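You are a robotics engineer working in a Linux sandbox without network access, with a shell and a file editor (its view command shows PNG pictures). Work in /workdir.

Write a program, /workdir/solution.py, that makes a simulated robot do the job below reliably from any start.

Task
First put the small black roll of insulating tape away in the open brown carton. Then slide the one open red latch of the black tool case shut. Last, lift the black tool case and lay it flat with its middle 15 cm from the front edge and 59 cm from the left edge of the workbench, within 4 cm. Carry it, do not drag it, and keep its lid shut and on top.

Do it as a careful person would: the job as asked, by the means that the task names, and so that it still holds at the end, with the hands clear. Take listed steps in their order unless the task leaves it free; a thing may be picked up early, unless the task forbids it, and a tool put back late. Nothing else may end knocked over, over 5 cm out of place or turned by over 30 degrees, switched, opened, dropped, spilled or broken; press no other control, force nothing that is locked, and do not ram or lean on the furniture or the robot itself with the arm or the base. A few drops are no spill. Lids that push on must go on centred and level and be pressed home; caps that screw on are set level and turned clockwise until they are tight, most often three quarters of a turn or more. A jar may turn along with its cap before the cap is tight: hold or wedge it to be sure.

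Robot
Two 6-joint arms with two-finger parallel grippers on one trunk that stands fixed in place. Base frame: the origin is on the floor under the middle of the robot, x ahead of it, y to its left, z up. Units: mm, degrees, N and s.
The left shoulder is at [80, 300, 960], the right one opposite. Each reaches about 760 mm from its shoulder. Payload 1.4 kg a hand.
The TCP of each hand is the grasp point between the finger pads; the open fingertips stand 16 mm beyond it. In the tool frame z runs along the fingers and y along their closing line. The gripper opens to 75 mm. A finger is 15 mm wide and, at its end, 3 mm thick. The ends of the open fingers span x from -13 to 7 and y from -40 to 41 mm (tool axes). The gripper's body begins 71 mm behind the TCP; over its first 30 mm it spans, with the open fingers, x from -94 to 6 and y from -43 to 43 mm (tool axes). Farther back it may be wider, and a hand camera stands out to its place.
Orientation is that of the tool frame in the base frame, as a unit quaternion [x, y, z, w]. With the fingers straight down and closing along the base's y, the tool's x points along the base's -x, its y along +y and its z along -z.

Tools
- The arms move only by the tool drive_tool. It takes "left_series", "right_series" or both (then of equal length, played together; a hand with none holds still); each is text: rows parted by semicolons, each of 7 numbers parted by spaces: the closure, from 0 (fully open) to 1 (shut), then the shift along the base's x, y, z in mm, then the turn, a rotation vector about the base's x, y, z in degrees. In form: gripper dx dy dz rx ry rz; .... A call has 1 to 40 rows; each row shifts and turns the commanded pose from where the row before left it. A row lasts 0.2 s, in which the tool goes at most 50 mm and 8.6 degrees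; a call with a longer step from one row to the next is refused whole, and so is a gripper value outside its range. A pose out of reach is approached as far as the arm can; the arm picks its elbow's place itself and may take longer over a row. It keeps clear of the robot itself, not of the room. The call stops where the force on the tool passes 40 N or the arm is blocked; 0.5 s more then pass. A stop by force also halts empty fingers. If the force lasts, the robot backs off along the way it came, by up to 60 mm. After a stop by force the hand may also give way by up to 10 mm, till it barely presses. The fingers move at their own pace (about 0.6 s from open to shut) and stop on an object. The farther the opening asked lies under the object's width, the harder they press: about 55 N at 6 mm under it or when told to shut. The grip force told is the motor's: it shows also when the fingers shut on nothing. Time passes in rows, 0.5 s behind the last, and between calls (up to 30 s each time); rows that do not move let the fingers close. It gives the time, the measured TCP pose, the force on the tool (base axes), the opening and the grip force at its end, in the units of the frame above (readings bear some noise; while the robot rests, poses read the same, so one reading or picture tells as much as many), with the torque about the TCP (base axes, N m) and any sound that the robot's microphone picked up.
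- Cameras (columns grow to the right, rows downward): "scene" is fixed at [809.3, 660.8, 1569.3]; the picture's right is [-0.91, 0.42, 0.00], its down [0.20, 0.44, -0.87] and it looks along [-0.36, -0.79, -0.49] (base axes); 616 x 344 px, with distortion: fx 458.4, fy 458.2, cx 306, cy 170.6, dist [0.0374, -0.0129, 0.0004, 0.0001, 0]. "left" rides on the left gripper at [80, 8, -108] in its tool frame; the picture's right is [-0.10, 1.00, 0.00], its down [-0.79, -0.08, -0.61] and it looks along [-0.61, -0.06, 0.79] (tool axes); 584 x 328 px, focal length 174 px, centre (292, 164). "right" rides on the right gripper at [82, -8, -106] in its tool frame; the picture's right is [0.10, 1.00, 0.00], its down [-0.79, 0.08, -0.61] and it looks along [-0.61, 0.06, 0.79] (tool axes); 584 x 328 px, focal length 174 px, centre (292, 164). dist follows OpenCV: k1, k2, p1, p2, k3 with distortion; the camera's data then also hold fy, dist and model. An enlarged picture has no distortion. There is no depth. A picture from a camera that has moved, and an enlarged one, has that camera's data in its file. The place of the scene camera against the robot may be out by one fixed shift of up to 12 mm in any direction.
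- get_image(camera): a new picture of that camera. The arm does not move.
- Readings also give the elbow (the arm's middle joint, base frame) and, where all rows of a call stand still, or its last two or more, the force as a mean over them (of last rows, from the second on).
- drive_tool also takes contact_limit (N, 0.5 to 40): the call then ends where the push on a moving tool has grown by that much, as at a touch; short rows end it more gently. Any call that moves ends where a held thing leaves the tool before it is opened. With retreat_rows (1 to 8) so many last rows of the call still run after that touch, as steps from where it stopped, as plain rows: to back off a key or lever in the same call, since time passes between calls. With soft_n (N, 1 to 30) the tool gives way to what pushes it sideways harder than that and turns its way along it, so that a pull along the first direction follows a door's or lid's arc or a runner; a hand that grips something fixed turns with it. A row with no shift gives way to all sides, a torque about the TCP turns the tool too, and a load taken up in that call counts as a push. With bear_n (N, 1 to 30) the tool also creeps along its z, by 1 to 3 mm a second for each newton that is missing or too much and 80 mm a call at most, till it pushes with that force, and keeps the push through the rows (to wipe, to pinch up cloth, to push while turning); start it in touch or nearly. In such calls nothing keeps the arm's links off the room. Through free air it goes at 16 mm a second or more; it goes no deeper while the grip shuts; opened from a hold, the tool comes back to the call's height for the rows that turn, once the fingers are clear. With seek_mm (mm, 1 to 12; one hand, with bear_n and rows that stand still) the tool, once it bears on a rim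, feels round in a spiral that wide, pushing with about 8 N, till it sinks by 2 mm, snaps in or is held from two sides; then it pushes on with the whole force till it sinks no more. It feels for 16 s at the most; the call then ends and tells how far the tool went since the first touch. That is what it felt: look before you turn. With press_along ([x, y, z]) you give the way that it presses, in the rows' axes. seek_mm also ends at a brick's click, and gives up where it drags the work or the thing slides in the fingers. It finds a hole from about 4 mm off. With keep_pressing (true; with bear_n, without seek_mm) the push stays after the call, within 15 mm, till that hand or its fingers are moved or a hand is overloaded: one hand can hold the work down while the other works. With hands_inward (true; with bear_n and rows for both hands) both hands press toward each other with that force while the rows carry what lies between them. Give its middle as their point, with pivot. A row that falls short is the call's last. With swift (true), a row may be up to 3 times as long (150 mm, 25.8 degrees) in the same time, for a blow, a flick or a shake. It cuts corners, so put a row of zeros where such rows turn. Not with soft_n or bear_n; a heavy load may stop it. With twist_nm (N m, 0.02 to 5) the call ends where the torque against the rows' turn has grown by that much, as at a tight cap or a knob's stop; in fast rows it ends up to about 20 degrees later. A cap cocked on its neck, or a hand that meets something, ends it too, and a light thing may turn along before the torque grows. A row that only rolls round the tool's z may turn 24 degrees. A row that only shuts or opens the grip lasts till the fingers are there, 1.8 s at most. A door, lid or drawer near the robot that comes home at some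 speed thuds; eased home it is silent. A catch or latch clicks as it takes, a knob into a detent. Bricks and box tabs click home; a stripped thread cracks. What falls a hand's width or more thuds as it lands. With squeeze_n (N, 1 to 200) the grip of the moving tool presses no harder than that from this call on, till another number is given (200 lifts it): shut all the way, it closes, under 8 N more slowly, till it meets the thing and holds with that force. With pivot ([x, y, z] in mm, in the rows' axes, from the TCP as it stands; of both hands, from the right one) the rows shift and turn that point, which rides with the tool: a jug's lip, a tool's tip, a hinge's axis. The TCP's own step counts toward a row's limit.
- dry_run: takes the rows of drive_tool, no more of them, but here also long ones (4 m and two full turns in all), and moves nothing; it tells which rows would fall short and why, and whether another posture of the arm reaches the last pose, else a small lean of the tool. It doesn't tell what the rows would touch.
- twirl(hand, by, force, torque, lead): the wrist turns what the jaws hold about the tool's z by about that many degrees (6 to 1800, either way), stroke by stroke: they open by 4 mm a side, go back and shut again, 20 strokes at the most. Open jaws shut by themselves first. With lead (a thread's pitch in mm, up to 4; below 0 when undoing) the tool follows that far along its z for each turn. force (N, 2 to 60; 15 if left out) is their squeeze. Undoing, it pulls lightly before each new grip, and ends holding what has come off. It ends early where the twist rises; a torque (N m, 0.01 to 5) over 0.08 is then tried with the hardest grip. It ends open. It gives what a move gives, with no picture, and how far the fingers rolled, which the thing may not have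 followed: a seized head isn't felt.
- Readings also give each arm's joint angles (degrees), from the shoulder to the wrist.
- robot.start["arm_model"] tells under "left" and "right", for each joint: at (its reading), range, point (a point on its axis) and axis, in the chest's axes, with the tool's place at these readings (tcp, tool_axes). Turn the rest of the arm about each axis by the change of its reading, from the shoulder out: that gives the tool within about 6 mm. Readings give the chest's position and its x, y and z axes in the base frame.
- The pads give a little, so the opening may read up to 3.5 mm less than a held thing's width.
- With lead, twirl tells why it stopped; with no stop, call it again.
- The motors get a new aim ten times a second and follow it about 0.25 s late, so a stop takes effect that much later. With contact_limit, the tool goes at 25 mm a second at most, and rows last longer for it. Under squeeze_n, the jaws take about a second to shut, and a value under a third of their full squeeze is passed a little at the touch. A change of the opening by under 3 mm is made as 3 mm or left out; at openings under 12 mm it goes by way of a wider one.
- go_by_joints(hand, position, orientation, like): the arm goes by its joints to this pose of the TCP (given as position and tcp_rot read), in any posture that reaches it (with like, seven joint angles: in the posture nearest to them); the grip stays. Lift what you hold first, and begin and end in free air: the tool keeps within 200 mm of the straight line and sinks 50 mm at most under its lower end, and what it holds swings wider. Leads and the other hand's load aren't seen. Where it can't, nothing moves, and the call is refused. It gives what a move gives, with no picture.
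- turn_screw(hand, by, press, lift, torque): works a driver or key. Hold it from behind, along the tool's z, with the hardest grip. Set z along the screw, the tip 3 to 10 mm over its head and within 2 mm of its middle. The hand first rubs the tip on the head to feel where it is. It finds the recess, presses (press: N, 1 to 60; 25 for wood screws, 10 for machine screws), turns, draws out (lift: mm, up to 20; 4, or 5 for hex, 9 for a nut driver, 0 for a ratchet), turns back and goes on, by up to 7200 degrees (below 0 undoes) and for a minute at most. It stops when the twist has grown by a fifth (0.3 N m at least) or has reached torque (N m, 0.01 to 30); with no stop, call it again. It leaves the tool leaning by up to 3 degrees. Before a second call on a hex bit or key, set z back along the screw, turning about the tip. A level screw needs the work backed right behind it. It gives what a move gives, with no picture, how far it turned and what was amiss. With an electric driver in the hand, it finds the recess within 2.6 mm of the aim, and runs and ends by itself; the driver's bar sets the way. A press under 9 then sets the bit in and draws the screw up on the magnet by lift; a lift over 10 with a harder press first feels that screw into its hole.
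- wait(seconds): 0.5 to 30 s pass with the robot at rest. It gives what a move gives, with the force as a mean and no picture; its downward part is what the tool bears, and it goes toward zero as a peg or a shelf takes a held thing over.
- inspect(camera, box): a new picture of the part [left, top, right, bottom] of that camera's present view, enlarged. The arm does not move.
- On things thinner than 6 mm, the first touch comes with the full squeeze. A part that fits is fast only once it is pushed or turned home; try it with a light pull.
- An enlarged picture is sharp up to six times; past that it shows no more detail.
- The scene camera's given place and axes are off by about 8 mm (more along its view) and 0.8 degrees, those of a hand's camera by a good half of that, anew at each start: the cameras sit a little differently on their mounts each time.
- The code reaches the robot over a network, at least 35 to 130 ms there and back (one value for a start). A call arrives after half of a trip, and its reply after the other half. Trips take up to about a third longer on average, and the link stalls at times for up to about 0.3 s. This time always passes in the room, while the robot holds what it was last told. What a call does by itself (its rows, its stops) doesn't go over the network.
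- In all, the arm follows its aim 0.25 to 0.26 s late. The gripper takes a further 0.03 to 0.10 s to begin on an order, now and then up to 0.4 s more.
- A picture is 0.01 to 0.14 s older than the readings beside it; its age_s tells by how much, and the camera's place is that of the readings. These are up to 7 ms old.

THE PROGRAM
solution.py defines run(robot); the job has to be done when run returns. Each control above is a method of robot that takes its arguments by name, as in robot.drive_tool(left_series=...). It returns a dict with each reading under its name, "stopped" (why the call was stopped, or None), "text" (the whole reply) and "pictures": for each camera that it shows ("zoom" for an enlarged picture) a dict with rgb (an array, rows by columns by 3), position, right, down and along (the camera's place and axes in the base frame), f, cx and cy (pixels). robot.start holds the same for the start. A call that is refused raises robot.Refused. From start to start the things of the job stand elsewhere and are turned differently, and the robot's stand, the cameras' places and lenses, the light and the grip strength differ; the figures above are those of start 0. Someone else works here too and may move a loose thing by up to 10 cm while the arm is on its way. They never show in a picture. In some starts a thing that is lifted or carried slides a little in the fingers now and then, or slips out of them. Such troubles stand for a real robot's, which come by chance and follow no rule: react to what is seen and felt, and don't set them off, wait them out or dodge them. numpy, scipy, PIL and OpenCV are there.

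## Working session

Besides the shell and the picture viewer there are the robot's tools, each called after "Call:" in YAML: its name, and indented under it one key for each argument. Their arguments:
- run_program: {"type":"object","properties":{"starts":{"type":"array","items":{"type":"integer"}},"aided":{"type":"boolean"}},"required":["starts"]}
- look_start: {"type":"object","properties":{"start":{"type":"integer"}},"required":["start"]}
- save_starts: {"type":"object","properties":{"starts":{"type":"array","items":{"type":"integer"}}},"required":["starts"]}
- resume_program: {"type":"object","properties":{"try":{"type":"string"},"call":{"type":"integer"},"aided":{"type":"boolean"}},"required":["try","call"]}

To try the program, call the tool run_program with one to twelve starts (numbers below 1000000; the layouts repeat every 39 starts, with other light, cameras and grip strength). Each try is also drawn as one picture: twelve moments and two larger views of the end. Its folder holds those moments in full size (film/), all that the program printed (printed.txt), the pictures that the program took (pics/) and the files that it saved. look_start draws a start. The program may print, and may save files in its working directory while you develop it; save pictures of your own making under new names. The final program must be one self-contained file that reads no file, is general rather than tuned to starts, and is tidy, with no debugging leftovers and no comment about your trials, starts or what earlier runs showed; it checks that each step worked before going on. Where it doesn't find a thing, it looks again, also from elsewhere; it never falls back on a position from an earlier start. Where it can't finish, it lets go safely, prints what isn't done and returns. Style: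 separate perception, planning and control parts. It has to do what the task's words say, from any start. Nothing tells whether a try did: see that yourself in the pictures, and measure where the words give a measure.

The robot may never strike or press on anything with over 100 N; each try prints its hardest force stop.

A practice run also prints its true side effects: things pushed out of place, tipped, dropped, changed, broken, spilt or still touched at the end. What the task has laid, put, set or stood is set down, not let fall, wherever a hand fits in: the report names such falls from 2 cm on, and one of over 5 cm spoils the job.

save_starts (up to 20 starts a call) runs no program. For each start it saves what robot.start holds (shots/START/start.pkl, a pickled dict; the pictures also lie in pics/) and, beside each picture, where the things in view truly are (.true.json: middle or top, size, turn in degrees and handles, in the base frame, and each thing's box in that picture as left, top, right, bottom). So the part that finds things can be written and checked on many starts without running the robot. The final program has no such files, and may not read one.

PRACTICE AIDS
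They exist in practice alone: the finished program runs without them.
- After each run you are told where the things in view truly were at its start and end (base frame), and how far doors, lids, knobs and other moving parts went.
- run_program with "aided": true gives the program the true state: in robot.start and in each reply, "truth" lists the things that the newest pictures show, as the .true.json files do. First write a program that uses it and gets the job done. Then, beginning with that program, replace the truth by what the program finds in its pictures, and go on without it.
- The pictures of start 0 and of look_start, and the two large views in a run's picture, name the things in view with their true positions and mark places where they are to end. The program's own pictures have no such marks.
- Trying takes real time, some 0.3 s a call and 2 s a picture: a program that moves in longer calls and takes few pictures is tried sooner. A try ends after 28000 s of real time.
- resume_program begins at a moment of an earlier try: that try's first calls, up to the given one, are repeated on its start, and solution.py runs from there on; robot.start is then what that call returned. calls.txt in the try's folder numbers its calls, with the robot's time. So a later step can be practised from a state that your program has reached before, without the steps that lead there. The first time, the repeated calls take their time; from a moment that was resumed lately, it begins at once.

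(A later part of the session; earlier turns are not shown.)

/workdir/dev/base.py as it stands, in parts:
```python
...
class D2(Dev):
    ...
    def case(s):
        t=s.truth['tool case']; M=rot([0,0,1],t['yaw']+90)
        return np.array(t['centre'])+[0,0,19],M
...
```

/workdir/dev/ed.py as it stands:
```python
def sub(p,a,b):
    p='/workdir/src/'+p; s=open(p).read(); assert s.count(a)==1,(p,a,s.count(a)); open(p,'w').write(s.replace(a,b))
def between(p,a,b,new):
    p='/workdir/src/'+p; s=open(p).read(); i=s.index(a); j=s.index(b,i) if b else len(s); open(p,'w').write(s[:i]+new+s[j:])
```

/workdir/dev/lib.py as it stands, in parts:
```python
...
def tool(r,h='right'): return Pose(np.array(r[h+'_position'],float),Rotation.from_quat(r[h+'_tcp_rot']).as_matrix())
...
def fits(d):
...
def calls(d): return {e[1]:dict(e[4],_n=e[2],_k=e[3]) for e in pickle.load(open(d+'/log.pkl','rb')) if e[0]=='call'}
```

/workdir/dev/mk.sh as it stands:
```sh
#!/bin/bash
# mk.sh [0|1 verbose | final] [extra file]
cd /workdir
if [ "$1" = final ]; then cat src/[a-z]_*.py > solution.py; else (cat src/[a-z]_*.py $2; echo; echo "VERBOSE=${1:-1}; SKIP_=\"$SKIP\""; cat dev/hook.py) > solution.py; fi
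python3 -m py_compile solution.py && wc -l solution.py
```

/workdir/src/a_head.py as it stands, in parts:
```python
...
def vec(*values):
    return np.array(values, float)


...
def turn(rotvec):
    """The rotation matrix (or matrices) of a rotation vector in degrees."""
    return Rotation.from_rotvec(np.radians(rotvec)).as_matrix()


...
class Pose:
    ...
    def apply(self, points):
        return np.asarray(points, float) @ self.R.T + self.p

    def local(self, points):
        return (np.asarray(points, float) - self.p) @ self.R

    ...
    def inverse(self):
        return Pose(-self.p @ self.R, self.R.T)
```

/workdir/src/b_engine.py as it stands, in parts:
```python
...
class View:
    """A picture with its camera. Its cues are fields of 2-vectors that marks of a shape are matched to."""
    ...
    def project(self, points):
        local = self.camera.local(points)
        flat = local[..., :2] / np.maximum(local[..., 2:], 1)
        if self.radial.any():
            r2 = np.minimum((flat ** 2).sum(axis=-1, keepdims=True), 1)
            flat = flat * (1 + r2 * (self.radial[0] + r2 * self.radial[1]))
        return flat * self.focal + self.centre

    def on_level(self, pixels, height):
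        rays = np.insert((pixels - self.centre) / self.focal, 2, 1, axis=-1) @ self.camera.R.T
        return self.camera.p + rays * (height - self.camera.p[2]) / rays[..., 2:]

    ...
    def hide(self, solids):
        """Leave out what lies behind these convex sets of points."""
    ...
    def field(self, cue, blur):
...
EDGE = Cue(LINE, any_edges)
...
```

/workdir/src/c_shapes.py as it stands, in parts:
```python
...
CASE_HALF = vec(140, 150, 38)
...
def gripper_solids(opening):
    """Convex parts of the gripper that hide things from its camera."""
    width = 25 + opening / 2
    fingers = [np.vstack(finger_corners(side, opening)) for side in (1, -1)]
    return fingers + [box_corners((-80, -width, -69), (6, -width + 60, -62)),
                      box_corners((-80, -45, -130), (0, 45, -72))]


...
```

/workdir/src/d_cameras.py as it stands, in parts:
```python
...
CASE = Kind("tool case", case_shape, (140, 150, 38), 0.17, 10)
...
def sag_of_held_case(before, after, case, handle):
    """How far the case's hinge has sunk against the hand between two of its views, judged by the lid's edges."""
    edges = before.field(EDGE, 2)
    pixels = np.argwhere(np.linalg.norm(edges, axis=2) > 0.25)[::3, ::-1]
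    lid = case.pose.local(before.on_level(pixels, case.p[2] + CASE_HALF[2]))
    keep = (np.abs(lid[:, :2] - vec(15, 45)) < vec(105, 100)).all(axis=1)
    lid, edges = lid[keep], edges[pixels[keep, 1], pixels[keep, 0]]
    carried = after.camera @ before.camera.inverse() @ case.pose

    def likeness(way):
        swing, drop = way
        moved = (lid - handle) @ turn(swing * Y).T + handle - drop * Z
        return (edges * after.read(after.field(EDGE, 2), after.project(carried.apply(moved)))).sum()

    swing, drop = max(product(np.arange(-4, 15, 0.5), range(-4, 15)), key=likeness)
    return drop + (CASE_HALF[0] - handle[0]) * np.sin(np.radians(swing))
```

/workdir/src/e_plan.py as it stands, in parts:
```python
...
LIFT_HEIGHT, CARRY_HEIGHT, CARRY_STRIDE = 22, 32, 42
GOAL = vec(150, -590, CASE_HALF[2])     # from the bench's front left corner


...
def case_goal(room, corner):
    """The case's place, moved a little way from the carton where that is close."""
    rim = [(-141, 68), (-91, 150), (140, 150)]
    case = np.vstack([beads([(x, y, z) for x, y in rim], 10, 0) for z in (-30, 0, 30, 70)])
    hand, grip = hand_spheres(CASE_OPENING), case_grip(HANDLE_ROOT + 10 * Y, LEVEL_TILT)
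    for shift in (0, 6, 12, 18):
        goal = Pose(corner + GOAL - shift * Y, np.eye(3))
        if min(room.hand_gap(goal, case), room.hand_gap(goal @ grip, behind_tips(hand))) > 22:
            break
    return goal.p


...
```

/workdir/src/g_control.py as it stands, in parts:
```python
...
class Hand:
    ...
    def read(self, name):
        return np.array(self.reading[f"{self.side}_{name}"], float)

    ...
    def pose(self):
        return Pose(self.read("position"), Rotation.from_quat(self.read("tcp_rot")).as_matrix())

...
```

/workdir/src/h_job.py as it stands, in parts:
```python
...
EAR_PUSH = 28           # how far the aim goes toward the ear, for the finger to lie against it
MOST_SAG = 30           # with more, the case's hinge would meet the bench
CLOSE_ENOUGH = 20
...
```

View /workdir/pics/a.png

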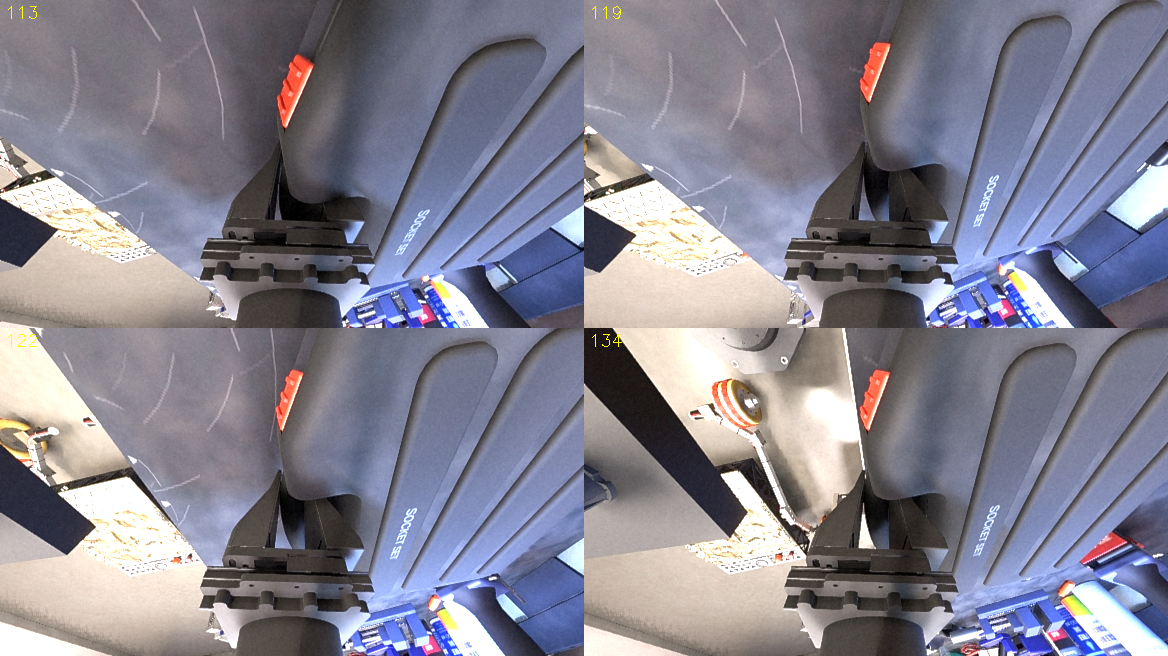

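```bash
cd /workdir; cat > dev/t37.py <<'E'
exec(open('/workdir/dev/lib.py').read())
import os
for d in sorted(glob.glob('/workdir/runs/0[23]*')):
    if not os.path.exists(d+'/log.pkl'): continue
    try: C=calls(d)
    except Exception as e: continue
    out=[]
    for i,c in C.items():
        if c['_n']=='drive_tool' and c['_k'].get('squeeze_n')==200 and c['_k'].get('right_series','').startswith('1.0') and 15<c['right_gripper_width']<30:
            hs=[]
            for j in range(i+1,i+14):
                if j in C:
                    T={t['name']:t for t in C[j].get('truth',[])}
                    if 'tool case lid' in T and C[j]['_n']!='drive_tool': hs.append(int(T['tool case lid']['pivot'][2]-938))
            out.append((i,c['right_gripper_width'],c['right_grasp_force'],hs[:6]))
    if out: print(d[14:],out)
E
python3 dev/t37.py
```

```text
020_start39 [(48, 28.3, 50.7, [24, 10, 25, 198, 84]), (74, 24.2, 55.3, [18, 9, 4, 6, -1])]
020_start45 [(48, 25.4, 49.6, [45, 2, 40, 47, 87]), (73, 20.7, 49.7, [44, 207, 218, 91, 54])]
026_start39 [(29, 26.4, 54.4, [30, 90, 99, 56, 0]), (54, 21.8, 54.9, [26, 85, 95, 23, 0])]
028_start39 [(33, 21.6, 55.4, [0, -5, -5, -1, 0]), (53, 21.1, 55.0, [0, -2, -2, -1, 0]), (76, 20.9, 55.2, [0, -1, -1, -2])]
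029_start39 [(31, 21.1, 54.8, [22, 56, 45, 12, 0]), (55, 21.8, 55.3, [18, 42, 51, 20, 0]), (79, 21.1, 55.1, [16, 49, 61, 16])]
030_start20 [(113, 20.2, 59.9, [5, 24, 24, 4, 0]), (135, 20.2, 59.4, [7, 35, 35, 3, 0]), (157, 20.2, 59.6, [5, 35, 35, 1, 0]), (181, 20.4, 59.9, [2, 22, 22, 1, 0]), (206, 20.3, 59.4, [4, 26, 26, 0, 0]), (231, 20.4, 59.7, [3, 16, 17, 0, 0]), (253, 20.3, 59.1, [4, 30, 30, 3])]
030_start41 [(92, 20.5, 55.9, [4, 24, 24, 0, 0]), (117, 20.3, 56.6, [3, 26, 27, 42, 42, 44]), (148, 20.3, 57.0, [4, 26, 26, 0, 0]), (172, 20.4, 56.9, [2, 0, 0, 0]), (189, 20.3, 56.4, [3, 27, 27, 1, 0]), (212, 20.3, 56.9, [3, 23, 23, 1, 0]), (237, 20.4, 56.6, [3, 20, 20, 0])]
030_start8 [(97, 20.8, 53.3, [4, 30, 29, 0, 0]), (121, 20.2, 53.0, [5, 27, 27, 0, 0]), (148, 20.5, 54.1, [2, 23, 23, 34, 35, 41]), (180, 20.5, 54.6, [3, 20, 20, 35, 35, 0])]
032_start12 [(114, 20.2, 51.2, [9, 9, 29, 29, 31, 31])]
032_start21 [(197, 21.1, 54.5, [12, 12, 24, 9, 30])]
032_start37 [(95, 20.3, 55.5, [4, 4, 23, 23, 25, 25])]
032_start7 [(112, 20.2, 60.1, [4, 4, 27, 28, 31, 31])]
037_start11 [(112, 22.0, 51.3, [3, 0, -1])]
037_start19 [(115, 20.2, 52.6, [6, 30, 34, 41, 45, 45])]
037_start21 [(106, 20.7, 55.0, [9, 30, 30, 25, 35])]
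037_start34 [(114, 20.5, 58.4, [5, 30, 30, 41, 40, 43])]
```

```bash
cd /workdir; cat > dev/t38.py <<'E'
exec(open('/workdir/dev/lib.py').read())
def sag2(before, after, case, handle):
    edges = before.field(EDGE, 2)
    pixels = np.argwhere(np.linalg.norm(edges, axis=2) > 0.25)[::3, ::-1]
    lid = case.pose.local(before.on_level(pixels, case.p[2] + CASE_HALF[2]))
    keep = (np.abs(lid[:, :2] - vec(15, 45)) < vec(105, 100)).all(axis=1)
    lid, edges = lid[keep], edges[pixels[keep, 1], pixels[keep, 0]]
    carried = after.camera @ before.camera.inverse() @ case.pose
    def moved(points, way): return carried.apply((points - handle) @ turn(way[0] * Y).T + handle - way[1] * Z)
    def likeness(way): return (edges * after.read(after.field(EDGE, 2), after.project(moved(lid, way)))).sum()
    way = max(product(np.arange(-6, 15, 0.5), range(-4, 26)), key=likeness)
    hinge = vec(CASE_HALF[0], 0, 0)
    return way, likeness(way) / (edges ** 2).sum(), moved(hinge, way)[2] - case.p[2], moved(handle,way)[2]-case.pose.apply(handle)[2]
for d in sys.argv[1:]:
    d='/workdir/runs/'+d; C=calls(d); F=fits(d)
    for i,c in C.items():
        if c['_n']=='drive_tool' and c['_k'].get('squeeze_n')==200 and c['_k'].get('right_series','').startswith('1.0') and 15<c['right_gripper_width']<30:
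            f=[f for f in F if f['kind'] is CASE and f['call']<i][-1]; case=f['found']
            h=[C[j] for j in C if j<=f['call'] and 'right_position' in C[j]][-1]
            mount=tool(h).inverse()@f['view'].camera
            held=case.pose.local(tool(C[i-2]).p); lying=None; h=c; print(d[14:],i,c['right_gripper_width'])
            for j in range(i+1,i+40):
                if j not in C or C[j]['_k'].get('squeeze_n'): break
                if 'right_position' in C[j] and C[j]['_n']=='drive_tool': h=C[j]
                if C[j]['_n']=='get_image' and 'right' in C[j]['pictures']:
                    p=dict(C[j]['pictures']['right']); p['rgb']=cv2.imdecode(p['rgb'],1); v=View(p); T=tool(h); v.camera=T@mount; v.hide([T.apply(s) for s in gripper_solids(h['right_gripper_width'])])
                    Tr={t['name']:t for t in C[j]['truth']}; th=Tr['tool case lid']['pivot'][2]-938, Tr['tool case']['handles'][0][2]-938
                    if lying is None: lying=v; th0=th; continue
                    way,l,z,zh=sag2(lying,v,case,held); print('  ',j,np.array(way),'like %.2f hinge %.0f true %.0f (abs %.0f) handle %.0f true %.0f'%(l,z,th[0]-th0[0],th[0],zh,th[1]-th0[1]))
E
python3 dev/t38.py 037_start11 037_start21 037_start19 037_start34 032_start12 032_start21 032_start37 032_start7
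```

```text
037_start11 112 22.0
   119 [ 2.5 20. ] like 0.59 hinge 0 true -3 (abs 0) handle 1 true 1
   122 [-1. 19.] like 0.56 hinge -1 true -4 (abs -1) handle 12 true 9
   127 [-1.5 19. ] like 0.56 hinge 0 true -4 (abs -1) handle 13 true 11
   130 [ 0.5 19. ] like 0.60 hinge -1 true -4 (abs -1) handle 14 true 11
   132 [ 1. 19.] like 0.60 hinge -1 true -5 (abs -2) handle 18 true 16
   134 [ 1.5 19. ] like 0.62 hinge -1 true -4 (abs -1) handle 18 true 15
037_start21 106 20.7
   110 [-0.5  0. ] like 0.92 hinge 27 true 21 (abs 30) handle 24 true 18
   114 [-0.5  0. ] like 0.91 hinge 23 true 21 (abs 30) handle 33 true 31
   116 [-0.5  0. ] like 0.89 hinge 18 true 16 (abs 25) handle 31 true 28
   118 [-1.  0.] like 0.87 hinge 29 true 26 (abs 35) handle 36 true 34
   120 [-1.  0.] like 0.85 hinge 33 true 31 (abs 40) handle 40 true 37
037_start19 115 20.2
   119 [0. 0.] like 0.98 hinge 28 true 24 (abs 30) handle 25 true 22
   121 [0. 0.] like 0.98 hinge 33 true 28 (abs 34) handle 31 true 28
   123 [0. 0.] like 0.95 hinge 39 true 35 (abs 41) handle 36 true 33
   125 [0. 0.] like 0.92 hinge 42 true 39 (abs 45) handle 37 true 35
   127 [0. 0.] like 0.90 hinge 42 true 39 (abs 45) handle 36 true 34
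   129 [0. 0.] like 0.88 hinge 44 true 42 (abs 48) handle 37 true 36
037_start34 114 20.5
   118 [0. 0.] like 0.97 hinge 29 true 25 (abs 30) handle 25 true 21
   120 [0. 0.] like 0.96 hinge 30 true 25 (abs 30) handle 29 true 25
   122 [-0.5  0. ] like 0.94 hinge 42 true 36 (abs 41) handle 37 true 34
   124 [0.5 0. ] like 0.82 hinge 39 true 35 (abs 40) handle 37 true 32
   126 [0.5 0. ] like 0.81 hinge 41 true 38 (abs 43) handle 37 true 32
   128 [0.5 0. ] like 0.80 hinge 42 true 39 (abs 44) handle 39 true 33
032_start12 114 20.2
   119 [0. 0.] like 0.98 hinge 25 true 20 (abs 29) handle 23 true 20
   122 [0. 0.] like 0.97 hinge 29 true 22 (abs 31) handle 29 true 23
   125 [0. 0.] like 0.95 hinge 39 true 34 (abs 43) handle 38 true 34
   128 [0. 0.] like 0.92 hinge 42 true 36 (abs 45) handle 37 true 33
   131 [0. 0.] like 0.90 hinge 42 true 38 (abs 47) handle 38 true 34
   134 [0. 0.] like 0.88 hinge 45 true 41 (abs 50) handle 39 true 36
032_start21 197 21.1
   205 [-1.  0.] like 0.91 hinge 4 true 12 (abs 24) handle 13 true 14
   210 [-1.  0.] like 0.90 hinge 21 true 18 (abs 30) handle 33 true 30
   213 [-1.  0.] like 0.88 hinge 28 true 25 (abs 37) handle 40 true 36
   216 [-1.  0.] like 0.86 hinge 29 true 27 (abs 39) handle 40 true 37
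   220 [-1.  0.] like 0.83 hinge 28 true 28 (abs 40) handle 37 true 34
032_start37 95 20.3
   100 [0. 0.] like 0.98 hinge 24 true 19 (abs 23) handle 25 true 21
   103 [0. 0.] like 0.97 hinge 26 true 21 (abs 25) handle 27 true 23
   106 [0. 0.] like 0.94 hinge 40 true 35 (abs 39) handle 37 true 33
   109 [0. 0.] like 0.92 hinge 41 true 36 (abs 40) handle 38 true 34
   112 [0. 0.] like 0.88 hinge 42 true 38 (abs 42) handle 39 true 35
   115 [0. 0.] like 0.86 hinge 42 true 37 (abs 41) handle 38 true 34
032_start7 112 20.2
   117 [0. 0.] like 0.95 hinge 27 true 23 (abs 27) handle 24 true 22
   120 [0. 0.] like 0.94 hinge 30 true 27 (abs 31) handle 29 true 26
   123 [0. 0.] like 0.90 hinge 40 true 37 (abs 41) handle 36 true 34
   126 [0. 0.] like 0.89 hinge 41 true 39 (abs 43) handle 37 true 34
   129 [0. 0.] like 0.87 hinge 44 true 43 (abs 47) handle 38 true 36
   132 [0. 0.] like 0.84 hinge 42 true 42 (abs 46) handle 37 true 35
```

```bash
cd /workdir; cat > /tmp/e.py <<'E'
exec(open('/workdir/dev/ed.py').read())
sub('d_cameras.py','''    swing, drop = max(product(np.arange(-4, 15, 0.5), range(-4, 15)), key=likeness)
    return drop + (CASE_HALF[0] - handle[0]) * np.sin(np.radians(swing))''','''    swing, drop = max(product(np.arange(-6, 15, 0.5), range(-4, 26)), key=likeness)
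    if likeness((swing, drop)) < 0.4 * (edges ** 2).sum():
        return np.inf
    return drop + (CASE_HALF[0] - handle[0]) * np.sin(np.radians(max(swing, 0)))''')
sub('h_job.py','MOST_SAG = 30           # with more, the case\'s hinge would meet the bench','MOST_SAG = 12           # with more, the case\'s hinge comes close to the bench')
sub('e_plan.py','GOAL = vec(150, -590, CASE_HALF[2])     # from the bench\'s front left corner','GOAL = vec(150, -590, CASE_HALF[2])     # from the bench\'s front left corner\nFAR_SIGHT = 8 * X                       # the hand\'s camera sees the case about this much too far ahead')
sub('e_plan.py','goal = Pose(corner + GOAL - shift * Y, np.eye(3))','goal = Pose(corner + GOAL + FAR_SIGHT - shift * Y, np.eye(3))')
E
python3 /tmp/e.py; SKIP="" dev/mk.sh 0
```

```text
1647 solution.py
```

Call:
run_program:
  starts: [11,28,31,6,36,8]
  aided: true

```text
start 11: the program ran to its end; ended at 243 s after 134 calls; force stops 0; side effects: none; picture: runs/038_start11/film.png
truly, at the start (base frame, mm): insulating tape roll middle [720.0, -370.0, 984.0], turned -90.0 degrees; small carton middle [499.0, 78.0, 934.0], turned 108.0 degrees; left case latch middle [611.0, -208.0, 938.0], slid to 26.0 (shut 0.0, open 26.0); tool case middle [713.0, -335.0, 919.0], turned -90.0 degrees; workbench top top [730.0, -610.0, 900.0], turned -90.0 degrees; side carton flap middle [485.0, 123.0, 986.0], turned to 0.0 degrees (shut -130.0, open 80.0); back carton flap middle [438.0, 58.0, 1001.0], turned to -0.0 degrees (shut -100.0, open 104.0); brass spacer middle [526.0, 60.0, 914.0], turned 108.0 degrees; right case latch middle [598.0, -439.0, 938.0], slid to 0.0 (shut 0.0, open 26.0); cable scrap middle [672.0, 521.0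, 904.0], turned -50.0 degrees; cable scrap middle [733.0, 540.0, 904.0], turned -90.0 degrees; tool case lid middle [715.0, -335.0, 962.0], turned to -0.0 degrees (shut 0.0, open 175.0)
truly, at the end (base frame, mm): insulating tape roll middle [509.0, 80.0, 932.0], turned -5.0 degrees; small carton middle [499.0, 78.0, 934.0], turned 108.0 degrees; left case latch middle [421.0, -242.0, 938.0], slid to 0.0 (shut 0.0, open 26.0); tool case middle [539.0, -342.0, 919.0], turned -88.0 degrees; workbench top top [730.0, -610.0, 900.0], turned -90.0 degrees; side carton flap middle [485.0, 123.0, 986.0], turned to 0.0 degrees (shut -130.0, open 80.0); right case latch middle [428.0, -450.0, 938.0], slid to 0.0 (shut 0.0, open 26.0); tool case lid middle [541.0, -342.0, 962.0], turned to -0.0 degrees (shut 0.0, open 175.0); back carton flap middle [438.0, 58.0, 1001.0], turned to -0.0 degrees (shut -100.0, open 104.0); cable scrap middle [672.0, 521.0, 904.0], turned -50.0 degrees; flux pen middle [691.0, -551.0, 910.0], turned 138.0 degrees
truly, parts that move: left case latch slides from 0 (shut) to 26 (open) mm: 26 at the start, -0 to 26 on the way, 0 at the end; side carton flap turns from -130 (shut) to 80 (open) degrees: 0 at the start, 0 to 0 on the way, 0 at the end; back carton flap turns from -100 (shut) to 104 (open) degrees: -0 at the start, -0 to -0 on the way, -0 at the end; right case latch slides from 0 (shut) to 26 (open) mm: 0 at the start, 0 to 0 on the way, 0 at the end; tool case lid turns from 0 (shut) to 175 (open) degrees: -0 at the start, -0 to -0 on the way, -0 at the end; lamp upper arm turns from -30 (shut) to 50 (open) degrees: -0 at the start, -0 to -0 on the way, -0 at the end; left battery release tab slides from 0 (shut) to 3 (open) mm: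 -0 at the start, -0 to -0 on the way, -0 at the end; lamp lower arm turns from -3 (shut) to 45 (open) degrees: -0 at the start, -0 to -0 on the way, -0 at the end
 #88 heard click
Done.

start 28: the program ran to its end; ended at 168 s after 63 calls; force stops 0; side effects: none; picture: runs/038_start28/film.png
truly, at the start (base frame, mm): insulating tape roll middle [720.0, -370.0, 984.0], turned -90.0 degrees; small carton middle [476.0, -100.0, 934.0], turned 40.0 degrees; left case latch middle [611.0, -208.0, 938.0], slid to 26.0 (shut 0.0, open 26.0); tool case middle [713.0, -335.0, 919.0], turned -90.0 degrees; workbench top top [730.0, -610.0, 900.0], turned -90.0 degrees; back carton flap middle [434.0, -51.0, 1001.0], turned to -0.0 degrees (shut -100.0, open 104.0); side carton flap middle [512.0, -70.0, 986.0], turned to 0.0 degrees (shut -130.0, open 80.0); right case latch middle [598.0, -439.0, 938.0], slid to 0.0 (shut 0.0, open 26.0); cable scrap middle [672.0, 521.0, 904.0], turned -50.0 degrees; cable scrap middle [733.0, 540.0, 904.0], turned -90.0 degrees; tool case lid middle [715.0, -335.0, 962.0], turned to -0.0 degrees (shut 0.0, open 175.0)
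truly, at the end (base frame, mm): insulating tape roll middle [792.0, -342.0, 984.0], turned -96.0 degrees; small carton middle [476.0, -100.0, 934.0], turned 40.0 degrees; left case latch middle [611.0, -208.0, 938.0], slid to 26.0 (shut 0.0, open 26.0); tool case middle [713.0, -335.0, 919.0], turned -90.0 degrees; workbench top top [730.0, -610.0, 900.0], turned -90.0 degrees; tool case lid middle [715.0, -335.0, 962.0], turned to -0.0 degrees (shut 0.0, open 175.0); flux pen middle [691.0, -551.0, 910.0], turned 138.0 degrees; cordless drill middle [850.0, -547.0, 1040.0], turned -123.0 degrees; left battery release tab middle [855.0, -511.0, 927.0], slid to -0.0 (shut 0.0, open 3.0); drill trigger middle [858.0, -560.0, 1055.0], slid to -0.0 (shut 0.0, open 8.0); flux pen cap middle [686.0, -583.0, 910.0], turned 99.0 degrees; drill battery middle [838.0, -547.0, 922.0], turned -123.0 degrees; lamp upper arm middle [880.0, -341.0, 1316.0], turned to -0.0 degrees (shut -30.0, open 50.0); terminal block middle [950.0, -229.0, 907.0], turned -72.0 degrees; side carton flap middle [512.0, -70.0, 986.0], turned to 0.0 degrees (shut -130.0, open 80.0); brass spacer middle [505.0, -102.0, 914.0], turned 80.0 degrees
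truly, parts that move: left case latch slides from 0 (shut) to 26 (open) mm: 26 at the start, 26 to 26 on the way, 26 at the end; back carton flap turns from -100 (shut) to 104 (open) degrees: -0 at the start, -0 to -0 on the way, -0 at the end; side carton flap turns from -130 (shut) to 80 (open) degrees: 0 at the start, 0 to 0 on the way, 0 at the end; right case latch slides from 0 (shut) to 26 (open) mm: 0 at the start, 0 to 0 on the way, 0 at the end; tool case lid turns from 0 (shut) to 175 (open) degrees: -0 at the start, -0 to -0 on the way, -0 at the end; lamp upper arm turns from -30 (shut) to 50 (open) degrees: -0 at the start, -0 to -0 on the way, -0 at the end; drill trigger slides from 0 (shut) to 8 (open) mm: -0 at the start, -0 to -0 on the way, -0 at the end; magnifier lamp head turns from -40 (shut) to 40 (open) degrees: -0 at the start, -0 to -0 on the way, -0 at the end
Setback: the tape is not where it was.
Setback: the tape is out of reach.
Setback: the tape is out of reach.
Setback: the tape is out of reach.
Setback: the tape is out of reach.
Setback: the tape is out of reach.
Setback: the tape is out of reach.
Setback: the tape is out of reach.
Not done: putting the tape in the carton; shutting the latch; carrying the case to its place

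start 31: the program ran to its end; ended at 263 s after 144 calls; force stops 0; side effects: none; picture: runs/038_start31/film.png
truly, at the start (base frame, mm): insulating tape roll middle [670.0, -370.0, 984.0], turned -90.0 degrees; small carton middle [509.0, -9.0, 934.0], turned 163.0 degrees; left case latch middle [561.0, -208.0, 938.0], slid to 26.0 (shut 0.0, open 26.0); tool case middle [663.0, -335.0, 919.0], turned -90.0 degrees; workbench top top [680.0, -610.0, 900.0], turned -90.0 degrees; right case latch middle [548.0, -439.0, 938.0], slid to 0.0 (shut 0.0, open 26.0); cable scrap middle [622.0, 521.0, 904.0], turned -50.0 degrees; back carton flap middle [491.0, -71.0, 1001.0], turned to -0.0 degrees (shut -100.0, open 104.0); side carton flap middle [464.0, 4.0, 986.0], turned to 0.0 degrees (shut -130.0, open 80.0); tool case lid middle [665.0, -335.0, 962.0], turned to -0.0 degrees (shut 0.0, open 175.0); cable scrap middle [683.0, 540.0, 904.0], turned -90.0 degrees; flux pen middle [641.0, -551.0, 910.0], turned 138.0 degrees; flux pen cap middle [636.0, -583.0, 910.0], turned 99.0 degrees; wired control panel middle [696.0, -33.0, 922.0], turned -90.0 degrees
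truly, at the end (base frame, mm): insulating tape roll middle [515.0, 7.0, 932.0], turned -105.0 degrees; small carton middle [509.0, -9.0, 934.0], turned 163.0 degrees; left case latch middle [386.0, -257.0, 938.0], slid to 0.0 (shut 0.0, open 26.0); tool case middle [501.0, -361.0, 919.0], turned -90.0 degrees; workbench top top [680.0, -610.0, 900.0], turned -90.0 degrees; tool case lid middle [503.0, -361.0, 962.0], turned to -0.0 degrees (shut 0.0, open 175.0); right case latch middle [387.0, -466.0, 938.0], slid to 0.0 (shut 0.0, open 26.0); cable scrap middle [622.0, 521.0, 904.0], turned -50.0 degrees; side carton flap middle [464.0, 4.0, 986.0], turned to 0.0 degrees (shut -130.0, open 80.0); back carton flap middle [491.0, -71.0, 1001.0], turned to -0.0 degrees (shut -100.0, open 104.0); flux pen middle [641.0, -551.0, 910.0], turned 138.0 degrees; flux pen cap middle [636.0, -583.0, 910.0], turned 99.0 degrees; wired control panel middle [696.0, -33.0, 922.0], turned -90.0 degrees
truly, parts that move: left case latch slides from 0 (shut) to 26 (open) mm: 26 at the start, -0 to 26 on the way, 0 at the end; right case latch slides from 0 (shut) to 26 (open) mm: 0 at the start, 0 to 0 on the way, 0 at the end; back carton flap turns from -100 (shut) to 104 (open) degrees: -0 at the start, -0 to -0 on the way, -0 at the end; side carton flap turns from -130 (shut) to 80 (open) degrees: 0 at the start, 0 to 0 on the way, 0 at the end; tool case lid turns from 0 (shut) to 175 (open) degrees: -0 at the start, -0 to -0 on the way, -0 at the end; lamp upper arm turns from -30 (shut) to 50 (open) degrees: -0 at the start, -0 to -0 on the way, -0 at the end; lamp lower arm turns from -3 (shut) to 45 (open) degrees: -0 at the start, -0 to -0 on the way, -0 at the end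; lamp swivel turns from -100 (shut) to 5 (open) degrees: -0 at the start, -0 to -0 on the way, -0 at the end
 #51 out of reach [-1.6, -1.3, -2.4]
 #104 heard click
Done.

start 6: the program ran to its end; ended at 298 s after 156 calls; force stops 0; side effects: none; picture: runs/038_start6/film.png
truly, at the start (base frame, mm): insulating tape roll middle [720.0, -370.0, 984.0], turned -90.0 degrees; small carton middle [466.0, 30.0, 934.0], turned -138.0 degrees; left case latch middle [611.0, -208.0, 938.0], slid to 26.0 (shut 0.0, open 26.0); tool case middle [713.0, -335.0, 919.0], turned -90.0 degrees; workbench top top [730.0, -610.0, 900.0], turned -90.0 degrees; brass spacer middle [471.0, 62.0, 914.0], turned -138.0 degrees; brass spacer middle [437.0, 31.0, 914.0], turned -98.0 degrees; brass spacer middle [467.0, 31.0, 914.0], turned -118.0 degrees; side carton flap middle [431.0, -1.0, 986.0], turned to 0.0 degrees (shut -130.0, open 80.0); right case latch middle [598.0, -439.0, 938.0], slid to 0.0 (shut 0.0, open 26.0); cable scrap middle [672.0, 521.0, 904.0], turned -50.0 degrees; back carton flap middle [509.0, -18.0, 1001.0], turned to -0.0 degrees (shut -100.0, open 104.0); cable scrap middle [733.0, 540.0, 904.0], turned -90.0 degrees; tool case lid middle [715.0, -335.0, 962.0], turned to -0.0 degrees (shut 0.0, open 175.0)
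truly, at the end (base frame, mm): insulating tape roll middle [460.0, 37.0, 932.0], turned -41.0 degrees; small carton middle [466.0, 30.0, 934.0], turned -138.0 degrees; left case latch middle [448.0, -247.0, 938.0], slid to 0.0 (shut 0.0, open 26.0); tool case middle [560.0, -354.0, 919.0], turned -91.0 degrees; workbench top top [730.0, -610.0, 900.0], turned -90.0 degrees; right case latch middle [443.0, -455.0, 938.0], slid to 0.0 (shut 0.0, open 26.0); tool case lid middle [562.0, -354.0, 962.0], turned to -0.0 degrees (shut 0.0, open 175.0); brass spacer middle [471.0, 62.0, 914.0], turned -138.0 degrees; brass spacer middle [437.0, 31.0, 914.0], turned -98.0 degrees; brass spacer middle [468.0, 31.0, 914.0], turned -118.0 degrees; side carton flap middle [431.0, -1.0, 986.0], turned to 0.0 degrees (shut -130.0, open 80.0); back carton flap middle [509.0, -18.0, 1001.0], turned to -0.0 degrees (shut -100.0, open 104.0); flux pen middle [691.0, -551.0, 910.0], turned 138.0 degrees; flux pen cap middle [686.0, -583.0, 910.0], turned 99.0 degrees
truly, parts that move: left case latch slides from 0 (shut) to 26 (open) mm: 26 at the start, -0 to 26 on the way, 0 at the end; side carton flap turns from -130 (shut) to 80 (open) degrees: 0 at the start, 0 to 0 on the way, 0 at the end; right case latch slides from 0 (shut) to 26 (open) mm: 0 at the start, 0 to 0 on the way, 0 at the end; back carton flap turns from -100 (shut) to 104 (open) degrees: -0 at the start, -0 to -0 on the way, -0 at the end; tool case lid turns from 0 (shut) to 175 (open) degrees: -0 at the start, -0 to -0 on the way, -0 at the end; lamp upper arm turns from -30 (shut) to 50 (open) degrees: -0 at the start, -0 to -0 on the way, -0 at the end; lamp lower arm turns from -3 (shut) to 45 (open)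 degrees: -0 at the start, -0 to -0 on the way, -0 at the end; lamp swivel turns from -100 (shut) to 5 (open) degrees: -0 at the start, -0 to -0 on the way, -0 at the end
 #49 out of reach [-1.2, -0.9, -1.3]
Setback: there is no room for the hand in the carton.
Setback: the tape is not where it was.
 #114 heard click
Done.

start 36: the program ran to its end; ended at 159 s after 62 calls; force stops 0; side effects: none; picture: runs/038_start36/film.png
truly, at the start (base frame, mm): insulating tape roll middle [670.0, -420.0, 984.0], turned -90.0 degrees; small carton middle [512.0, -78.0, 934.0], turned 126.0 degrees; left case latch middle [561.0, -258.0, 938.0], slid to 26.0 (shut 0.0, open 26.0); tool case middle [663.0, -385.0, 919.0], turned -90.0 degrees; workbench top top [680.0, -660.0, 900.0], turned -90.0 degrees; back carton flap middle [459.0, -115.0, 1001.0], turned to -0.0 degrees (shut -100.0, open 104.0); cable scrap middle [622.0, 471.0, 904.0], turned -50.0 degrees; right case latch middle [548.0, -489.0, 938.0], slid to 0.0 (shut 0.0, open 26.0); side carton flap middle [485.0, -40.0, 986.0], turned to 0.0 degrees (shut -130.0, open 80.0); cable scrap middle [683.0, 490.0, 904.0], turned -90.0 degrees; tool case lid middle [665.0, -385.0, 962.0], turned to -0.0 degrees (shut 0.0, open 175.0); wired control panel middle [696.0, -83.0, 922.0], turned -90.0 degrees; flux pen middle [641.0, -601.0, 910.0], turned 138.0 degrees
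truly, at the end (base frame, mm): insulating tape roll middle [743.0, -374.0, 984.0], turned -95.0 degrees; small carton middle [512.0, -78.0, 934.0], turned 126.0 degrees; left case latch middle [561.0, -258.0, 938.0], slid to 26.0 (shut 0.0, open 26.0); tool case middle [663.0, -385.0, 919.0], turned -90.0 degrees; tool case lid middle [665.0, -385.0, 962.0], turned to -0.0 degrees (shut 0.0, open 175.0); cordless drill middle [800.0, -597.0, 1040.0], turned -123.0 degrees; cable scrap middle [622.0, 471.0, 904.0], turned -50.0 degrees; lamp upper arm middle [830.0, -391.0, 1316.0], turned to -0.0 degrees (shut -30.0, open 50.0); lamp lower arm middle [830.0, -117.0, 1137.0], turned to -0.0 degrees (shut -3.0, open 45.0); drill battery middle [788.0, -597.0, 922.0], turned -123.0 degrees; terminal block middle [900.0, -279.0, 907.0], turned -72.0 degrees; back carton flap middle [459.0, -115.0, 1001.0], turned to -0.0 degrees (shut -100.0, open 104.0); hand scriber middle [939.0, -464.0, 1195.0], turned 68.0 degrees; wired control panel middle [696.0, -83.0, 922.0], turned -90.0 degrees; brass spacer middle [543.0, -87.0, 914.0], turned 126.0 degrees; cable scrap middle [683.0, 490.0, 904.0], turned -90.0 degrees
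truly, parts that move: left case latch slides from 0 (shut) to 26 (open) mm: 26 at the start, 26 to 26 on the way, 26 at the end; back carton flap turns from -100 (shut) to 104 (open) degrees: -0 at the start, -0 to -0 on the way, -0 at the end; right case latch slides from 0 (shut) to 26 (open) mm: 0 at the start, 0 to 0 on the way, 0 at the end; side carton flap turns from -130 (shut) to 80 (open) degrees: 0 at the start, 0 to 0 on the way, 0 at the end; tool case lid turns from 0 (shut) to 175 (open) degrees: -0 at the start, -0 to -0 on the way, -0 at the end; lamp upper arm turns from -30 (shut) to 50 (open) degrees: -0 at the start, -0 to -0 on the way, -0 at the end; lamp lower arm turns from -3 (shut) to 45 (open) degrees: -0 at the start, -0 to -0 on the way, -0 at the end; lamp swivel turns from -100 (shut) to 5 (open) degrees: -0 at the start, -0 to -0 on the way, -0 at the end
Setback: the tape is not where it was.
Setback: the tape is out of reach.
Setback: the tape is out of reach.
Setback: the tape is out of reach.
Setback: the tape is out of reach.
Setback: the tape is out of reach.
Setback: the tape is out of reach.
Setback: the tape is out of reach.
Not done: putting the tape in the carton; shutting the latch; carrying the case to its place

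start 8: the program ran to its end; ended at 155 s after 58 calls; force stops 0; side effects: none; picture: runs/038_start8/film.png
truly, at the start (base frame, mm): insulating tape roll middle [670.0, -370.0, 984.0], turned -90.0 degrees; small carton middle [520.0, 48.0, 934.0], turned 101.0 degrees; left case latch middle [561.0, -208.0, 938.0], slid to 26.0 (shut 0.0, open 26.0); tool case middle [663.0, -335.0, 919.0], turned -90.0 degrees; workbench top top [680.0, -610.0, 900.0], turned -90.0 degrees; side carton flap middle [511.0, 94.0, 986.0], turned to 0.0 degrees (shut -130.0, open 80.0); brass spacer middle [520.0, 46.0, 914.0], turned 121.0 degrees; right case latch middle [548.0, -439.0, 938.0], slid to 0.0 (shut 0.0, open 26.0); back carton flap middle [457.0, 36.0, 1001.0], turned to -0.0 degrees (shut -100.0, open 104.0); brass spacer middle [544.0, 27.0, 914.0], turned 101.0 degrees; cable scrap middle [622.0, 521.0, 904.0], turned -50.0 degrees; tool case lid middle [665.0, -335.0, 962.0], turned to -0.0 degrees (shut 0.0, open 175.0); cable scrap middle [683.0, 540.0, 904.0], turned -90.0 degrees; flux pen middle [641.0, -551.0, 910.0], turned 138.0 degrees; flux pen cap middle [636.0, -583.0, 910.0], turned 99.0 degrees; wired control panel middle [696.0, -33.0, 922.0], turned -90.0 degrees
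truly, at the end (base frame, mm): insulating tape roll middle [728.0, -346.0, 984.0], turned -88.0 degrees; small carton middle [520.0, 48.0, 934.0], turned 101.0 degrees; left case latch middle [561.0, -208.0, 938.0], slid to 26.0 (shut 0.0, open 26.0); tool case middle [663.0, -335.0, 919.0], turned -90.0 degrees; workbench top top [680.0, -610.0, 900.0], turned -90.0 degrees; tool case lid middle [665.0, -335.0, 962.0], turned to -0.0 degrees (shut 0.0, open 175.0); side carton flap middle [511.0, 94.0, 986.0], turned to 0.0 degrees (shut -130.0, open 80.0); cordless drill middle [800.0, -547.0, 1040.0], turned -123.0 degrees; drill trigger middle [808.0, -560.0, 1055.0], slid to -0.0 (shut 0.0, open 8.0); brass spacer middle [520.0, 46.0, 914.0], turned 121.0 degrees; left battery release tab middle [805.0, -511.0, 927.0], slid to -0.0 (shut 0.0, open 3.0); back carton flap middle [457.0, 36.0, 1001.0], turned to -0.0 degrees (shut -100.0, open 104.0); lamp upper arm middle [830.0, -341.0, 1316.0], turned to -0.0 degrees (shut -30.0, open 50.0); drill battery middle [788.0, -547.0, 922.0], turned -123.0 degrees; brass spacer middle [544.0, 27.0, 914.0], turned 101.0 degrees; cable scrap middle [622.0, 521.0, 904.0], turned -50.0 degrees
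truly, parts that move: left case latch slides from 0 (shut) to 26 (open) mm: 26 at the start, 26 to 26 on the way, 26 at the end; side carton flap turns from -130 (shut) to 80 (open) degrees: 0 at the start, 0 to 0 on the way, 0 at the end; right case latch slides from 0 (shut) to 26 (open) mm: 0 at the start, 0 to 0 on the way, 0 at the end; back carton flap turns from -100 (shut) to 104 (open) degrees: -0 at the start, -0 to -0 on the way, -0 at the end; tool case lid turns from 0 (shut) to 175 (open) degrees: -0 at the start, -0 to -0 on the way, -0 at the end; lamp upper arm turns from -30 (shut) to 50 (open) degrees: -0 at the start, -0 to -0 on the way, -0 at the end; lamp lower arm turns from -3 (shut) to 45 (open) degrees: -0 at the start, -0 to -0 on the way, -0 at the end; lamp swivel turns from -100 (shut) to 5 (open) degrees: -0 at the start, -0 to -0 on the way, -0 at the end
Setback: the tape is not where it was.
Setback: the tape is out of reach.
Setback: the tape is out of reach.
Setback: the tape is out of reach.
Setback: the tape is out of reach.
Setback: the tape is out of reach.
Setback: the tape is out of reach.
Setback: the tape is out of reach.
Not done: putting the tape in the carton; shutting the latch; carrying the case to its place
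```

```bash
cd /workdir; cat > dev/t39.py <<'E'
exec(open('/workdir/dev/lib.py').read())
import os
for d in sorted(glob.glob('/workdir/runs/0[123]*')):
    if not os.path.exists(d+'/log.pkl'): continue
    try: C=calls(d)
    except Exception as e: continue
    last={}; out=[]; h=None; took=False
    for i,c in C.items():
        if 'right_position' in c: h=c
        if c['_k'].get('squeeze_n')==25: took=True
        for t in c.get('truth',[]):
            n=t['name']
            if n in('insulating tape roll','small carton','tool case'):
                p=np.array(t['centre'])
                if n in last and np.linalg.norm(p-last[n])>25 and not (took and 'tape' in n) and not (n=='tool case' and p[0]<last[n][0]-20 and abs(p[1]-last[n][1])<25) and h: out.append((i,n[:8],last[n].tolist(),(p-last[n]).tolist(),np.round(h['right_position']).tolist()))
                last[n]=p
    print(d[14:],'T' if took else '-',out[:3],end=' | ' if not out else '\n')
E
python3 dev/t39.py; sed -n 1,60p src/c_shapes.py
```

```text
016_start39 - [] | 017_start39 T [] | 018_start39 - [] | 019_start39 - [] | 019_start40 - [] | 019_start42 - [] | 020_start39 - [(48, 'insulati', [670.0, -420.0, 984.0], [-57.0, 17.0, 3.0], [542.0, -323.0, 921.0]), (50, 'insulati', [613.0, -403.0, 987.0], [-49.0, 5.0, 0.0], [502.0, -316.0, 937.0]), (52, 'insulati', [563.0, -398.0, 987.0], [-120.0, -19.0, -4.0], [437.0, -325.0, 942.0])]
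020_start45 - [(48, 'insulati', [720.0, -370.0, 984.0], [-104.0, 10.0, -3.0], [590.0, -278.0, 925.0]), (49, 'insulati', [616.0, -360.0, 981.0], [-17.0, 9.0, -18.0], [590.0, -278.0, 925.0]), (50, 'insulati', [599.0, -351.0, 963.0], [-37.0, 11.0, -31.0], [546.0, -274.0, 934.0])]
021_start39 - [] | 022_start39 - [] | 023_start39 T [] | 023_start41 - [] | 024_start39 - [] | 025_start39 - [] | 026_start39 - [(31, 'tool cas', [656.0, -379.0, 929.0], [-11.0, -17.0, 50.0], [540.0, -328.0, 972.0]), (35, 'tool cas', [572.0, -401.0, 987.0], [-2.0, 11.0, -44.0], [462.0, -326.0, 928.0]), (56, 'tool cas', [554.0, -399.0, 928.0], [2.0, -2.0, 55.0], [466.0, -314.0, 977.0])]
027_start39 - [] | 028_start39 - [(80, 'tool cas', [554.0, -403.0, 939.0], [49.0, -7.0, 8.0], [500.0, -356.0, 978.0]), (82, 'tool cas', [603.0, -410.0, 947.0], [19.0, -6.0, -21.0], [512.0, -361.0, 934.0])]
029_start39 - [(33, 'tool cas', [661.0, -382.0, 928.0], [-7.0, 0.0, 37.0], [540.0, -333.0, 960.0]), (37, 'tool cas', [593.0, -388.0, 956.0], [-4.0, 2.0, -33.0], [474.0, -336.0, 917.0]), (55, 'tool cas', [591.0, -386.0, 919.0], [-20.0, -16.0, 5.0], [475.0, -318.0, 916.0])]
030_start20 T [(141, 'tool cas', [654.0, -378.0, 949.0], [-6.0, 2.0, -29.0], [529.0, -326.0, 921.0]), (163, 'tool cas', [646.0, -372.0, 949.0], [-9.0, 1.0, -30.0], [519.0, -318.0, 922.0]), (212, 'tool cas', [625.0, -366.0, 943.0], [-7.0, -4.0, -24.0], [502.0, -312.0, 921.0])]
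030_start37 T [] | 030_start41 T [(129, 'tool cas', [525.0, -383.0, 958.0], [-14.0, -1.0, -39.0], [393.0, -345.0, 919.0]), (195, 'tool cas', [516.0, -370.0, 942.0], [-10.0, 0.0, -23.0], [390.0, -327.0, 919.0])]
030_start8 T [(103, 'tool cas', [661.0, -332.0, 944.0], [-6.0, 2.0, -25.0], [536.0, -284.0, 916.0]), (127, 'tool cas', [649.0, -325.0, 944.0], [-6.0, -1.0, -25.0], [524.0, -280.0, 916.0]), (163, 'tool cas', [530.0, -342.0, 957.0], [-3.0, 0.0, -35.0], [408.0, -300.0, 920.0])]
032_start12 T [(136, 'tool cas', [482.0, -432.0, 961.0], [-2.0, 2.0, -28.0], [362.0, -397.0, 929.0])]
032_start21 T [(201, 'tool cas', [709.0, -383.0, 934.0], [16.0, -3.0, 30.0], [614.0, -348.0, 963.0]), (202, 'tool cas', [725.0, -386.0, 964.0], [-13.0, -1.0, -33.0], [597.0, -348.0, 937.0]), (203, 'tool cas', [712.0, -387.0, 931.0], [10.0, -2.0, 23.0], [612.0, -349.0, 960.0])]
032_start37 T [(117, 'tool cas', [482.0, -401.0, 956.0], [-2.0, 2.0, -27.0], [364.0, -354.0, 927.0])]
032_start7 T [(134, 'tool cas', [439.0, -449.0, 958.0], [-2.0, 2.0, -28.0], [317.0, -404.0, 923.0])]
036_start12 - [] | 036_start21 - [] | 036_start7 - [] | 037_start11 T [(115, 'tool cas', [704.0, -330.0, 928.0], [24.0, 3.0, 12.0], [615.0, -288.0, 985.0])]
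037_start19 T [(20, 'insulati', [670.0, -370.0, 984.0], [26.0, 77.0, 0.0], [644.0, -369.0, 1009.0]), (130, 'tool cas', [492.0, -345.0, 960.0], [-6.0, -2.0, -29.0], [369.0, -306.0, 924.0])]
037_start21 T [(121, 'tool cas', [552.0, -400.0, 956.0], [-4.0, 1.0, -31.0], [429.0, -361.0, 928.0])]
037_start34 T [(129, 'tool cas', [490.0, -396.0, 957.0], [-5.0, 1.0, -29.0], [368.0, -350.0, 926.0])]
038_start11 T [(112, 'tool cas', [703.0, -330.0, 925.0], [8.0, 3.0, 31.0], [596.0, -285.0, 951.0]), (126, 'tool cas', [539.0, -341.0, 955.0], [-4.0, 1.0, -30.0], [419.0, -301.0, 927.0])]
038_start28 - [(22, 'insulati', [720.0, -370.0, 984.0], [72.0, 28.0, 0.0], [666.0, -364.0, 1007.0])]
038_start31 T [(138, 'tool cas', [506.0, -363.0, 959.0], [-4.0, 1.0, -28.0], [383.0, -311.0, 924.0])]
038_start36 - [(20, 'insulati', [670.0, -420.0, 984.0], [47.0, 30.0, 0.0], [620.0, -410.0, 1034.0])]
038_start6 T [(137, 'tool cas', [705.0, -330.0, 922.0], [12.0, 0.0, 43.0], [601.0, -282.0, 958.0]), (138, 'tool cas', [717.0, -330.0, 965.0], [-7.0, 0.0, -30.0], [594.0, -282.0, 936.0]), (148, 'tool cas', [558.0, -350.0, 954.0], [-2.0, -2.0, -27.0], [439.0, -304.0, 929.0])]
038_start8 - [(17, 'insulati', [670.0, -370.0, 984.0], [58.0, 24.0, 0.0], [618.0, -368.0, 1022.0])]
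# ======================================================================================================
# Perception: the shapes of the things
# ======================================================================================================
# The tool case: origin at its middle, x from the handle to the hinge.
CASE_HALF = vec(140, 150, 38)
RIB_SPANS = ((-64, -30), (-15, 19), (34, 68), (83, 113))
RIB_HALF_LENGTH, RIB_CORNER, RIB_LINE_Z = 119.5, 9, 36.5
LATCH_TRAVEL, LATCH_HALF_LENGTH, LATCH_HALF_HEIGHT, LATCH_PROUD = 26, 15, 17, 3


def latch_track(side):
    """Middle of the shut latch's face, the way it opens and the face's normal; side is 1 (left) or -1."""
    return vec(-118, 106 * side, 0), vec(0.5, 0.866 * side, 0), vec(-0.866, 0.5 * side, 0)


def rounded_rectangle(x_span, half_y, radius, z):
    centres = ((x_span[1] - radius, half_y - radius), (x_span[0] + radius, half_y - radius),
               (x_span[0] + radius, radius - half_y), (x_span[1] - radius, radius - half_y))
    corners = [vec(*centre, z) + radius * heading(90 * quarter + angle)
               for quarter, centre in enumerate(centres) for angle in (0, 30, 60, 90)]
    return corners + corners[:1]


def case_shape(eye):
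    marks = [marks_along(WHITE, [(-45.5, -30, 38), (-45.5, 30, 38)], 6, 3.0)]
    for span in RIB_SPANS:
        outline = rounded_rectangle(span, RIB_HALF_LENGTH, RIB_CORNER, RIB_LINE_Z)
        long_sides, ends = marks_along(DARK_LINE, outline, 16), marks_along(DARK_LINE, outline, 5)
        marks += [long_sides.where(np.abs(long_sides.points[:, 1]) < 108), ends.where(np.abs(ends.points[:, 1]) > 110)]
    for side in (1, -1):
        middle, way, normal = latch_track(side)
        if unit(eye - middle) @ normal > 0.1:
            track = np.array([middle - 10 * way, middle + (LATCH_TRAVEL + 10) * way])
            marks.append(marks_along(RED, track, 6, 2.0))
    return marks


def latch_shape(side):
    """The outline of a latch: origin at the middle of its face, axes as the case's."""
    def shape(eye):
        _, way, normal = latch_track(side)
        halves, marks = (LATCH_HALF_LENGTH * way, LATCH_HALF_HEIGHT * Z), []
        for (out, along), sign in product((halves, halves[::-1]), (1, -1)):
            flank_seen = (eye - sign * out) @ (sign * out) > 0
            middle = sign * out - LATCH_PROUD * flank_seen * normal
            marks.append(marks_along(TO_RED, [middle - along, middle + along], 2.5).rising_to(-sign * out, eye))
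        return marks
    return shape


# The gripper, in the tool frame. A finger is a wedge with a straight edge on the camera's side.
FULL_OPENING = 75.0


def finger_corners(side, opening):
    """The straight face's outer and inner edge and the slanted edge, each from the tip back."""
    edges = ([(6.2, 40.2, 16), (6.2, 45.2, -13), (6.2, 62.1, -51), (6.2, 62.1, -61.5)],
             [(6.2, 37.4, 16), (6.2, 43.1, -61.5)],
             [(6, 37.4, 15.5), (-5.5, 37.4, 15.5), (-49.4, 40.6, -30.3), (-80, 43, -61.5)])
    return [(np.array(edge) - Y * (FULL_OPENING - opening) / 2) * vec(1, side, 1) for edge in edges]
```

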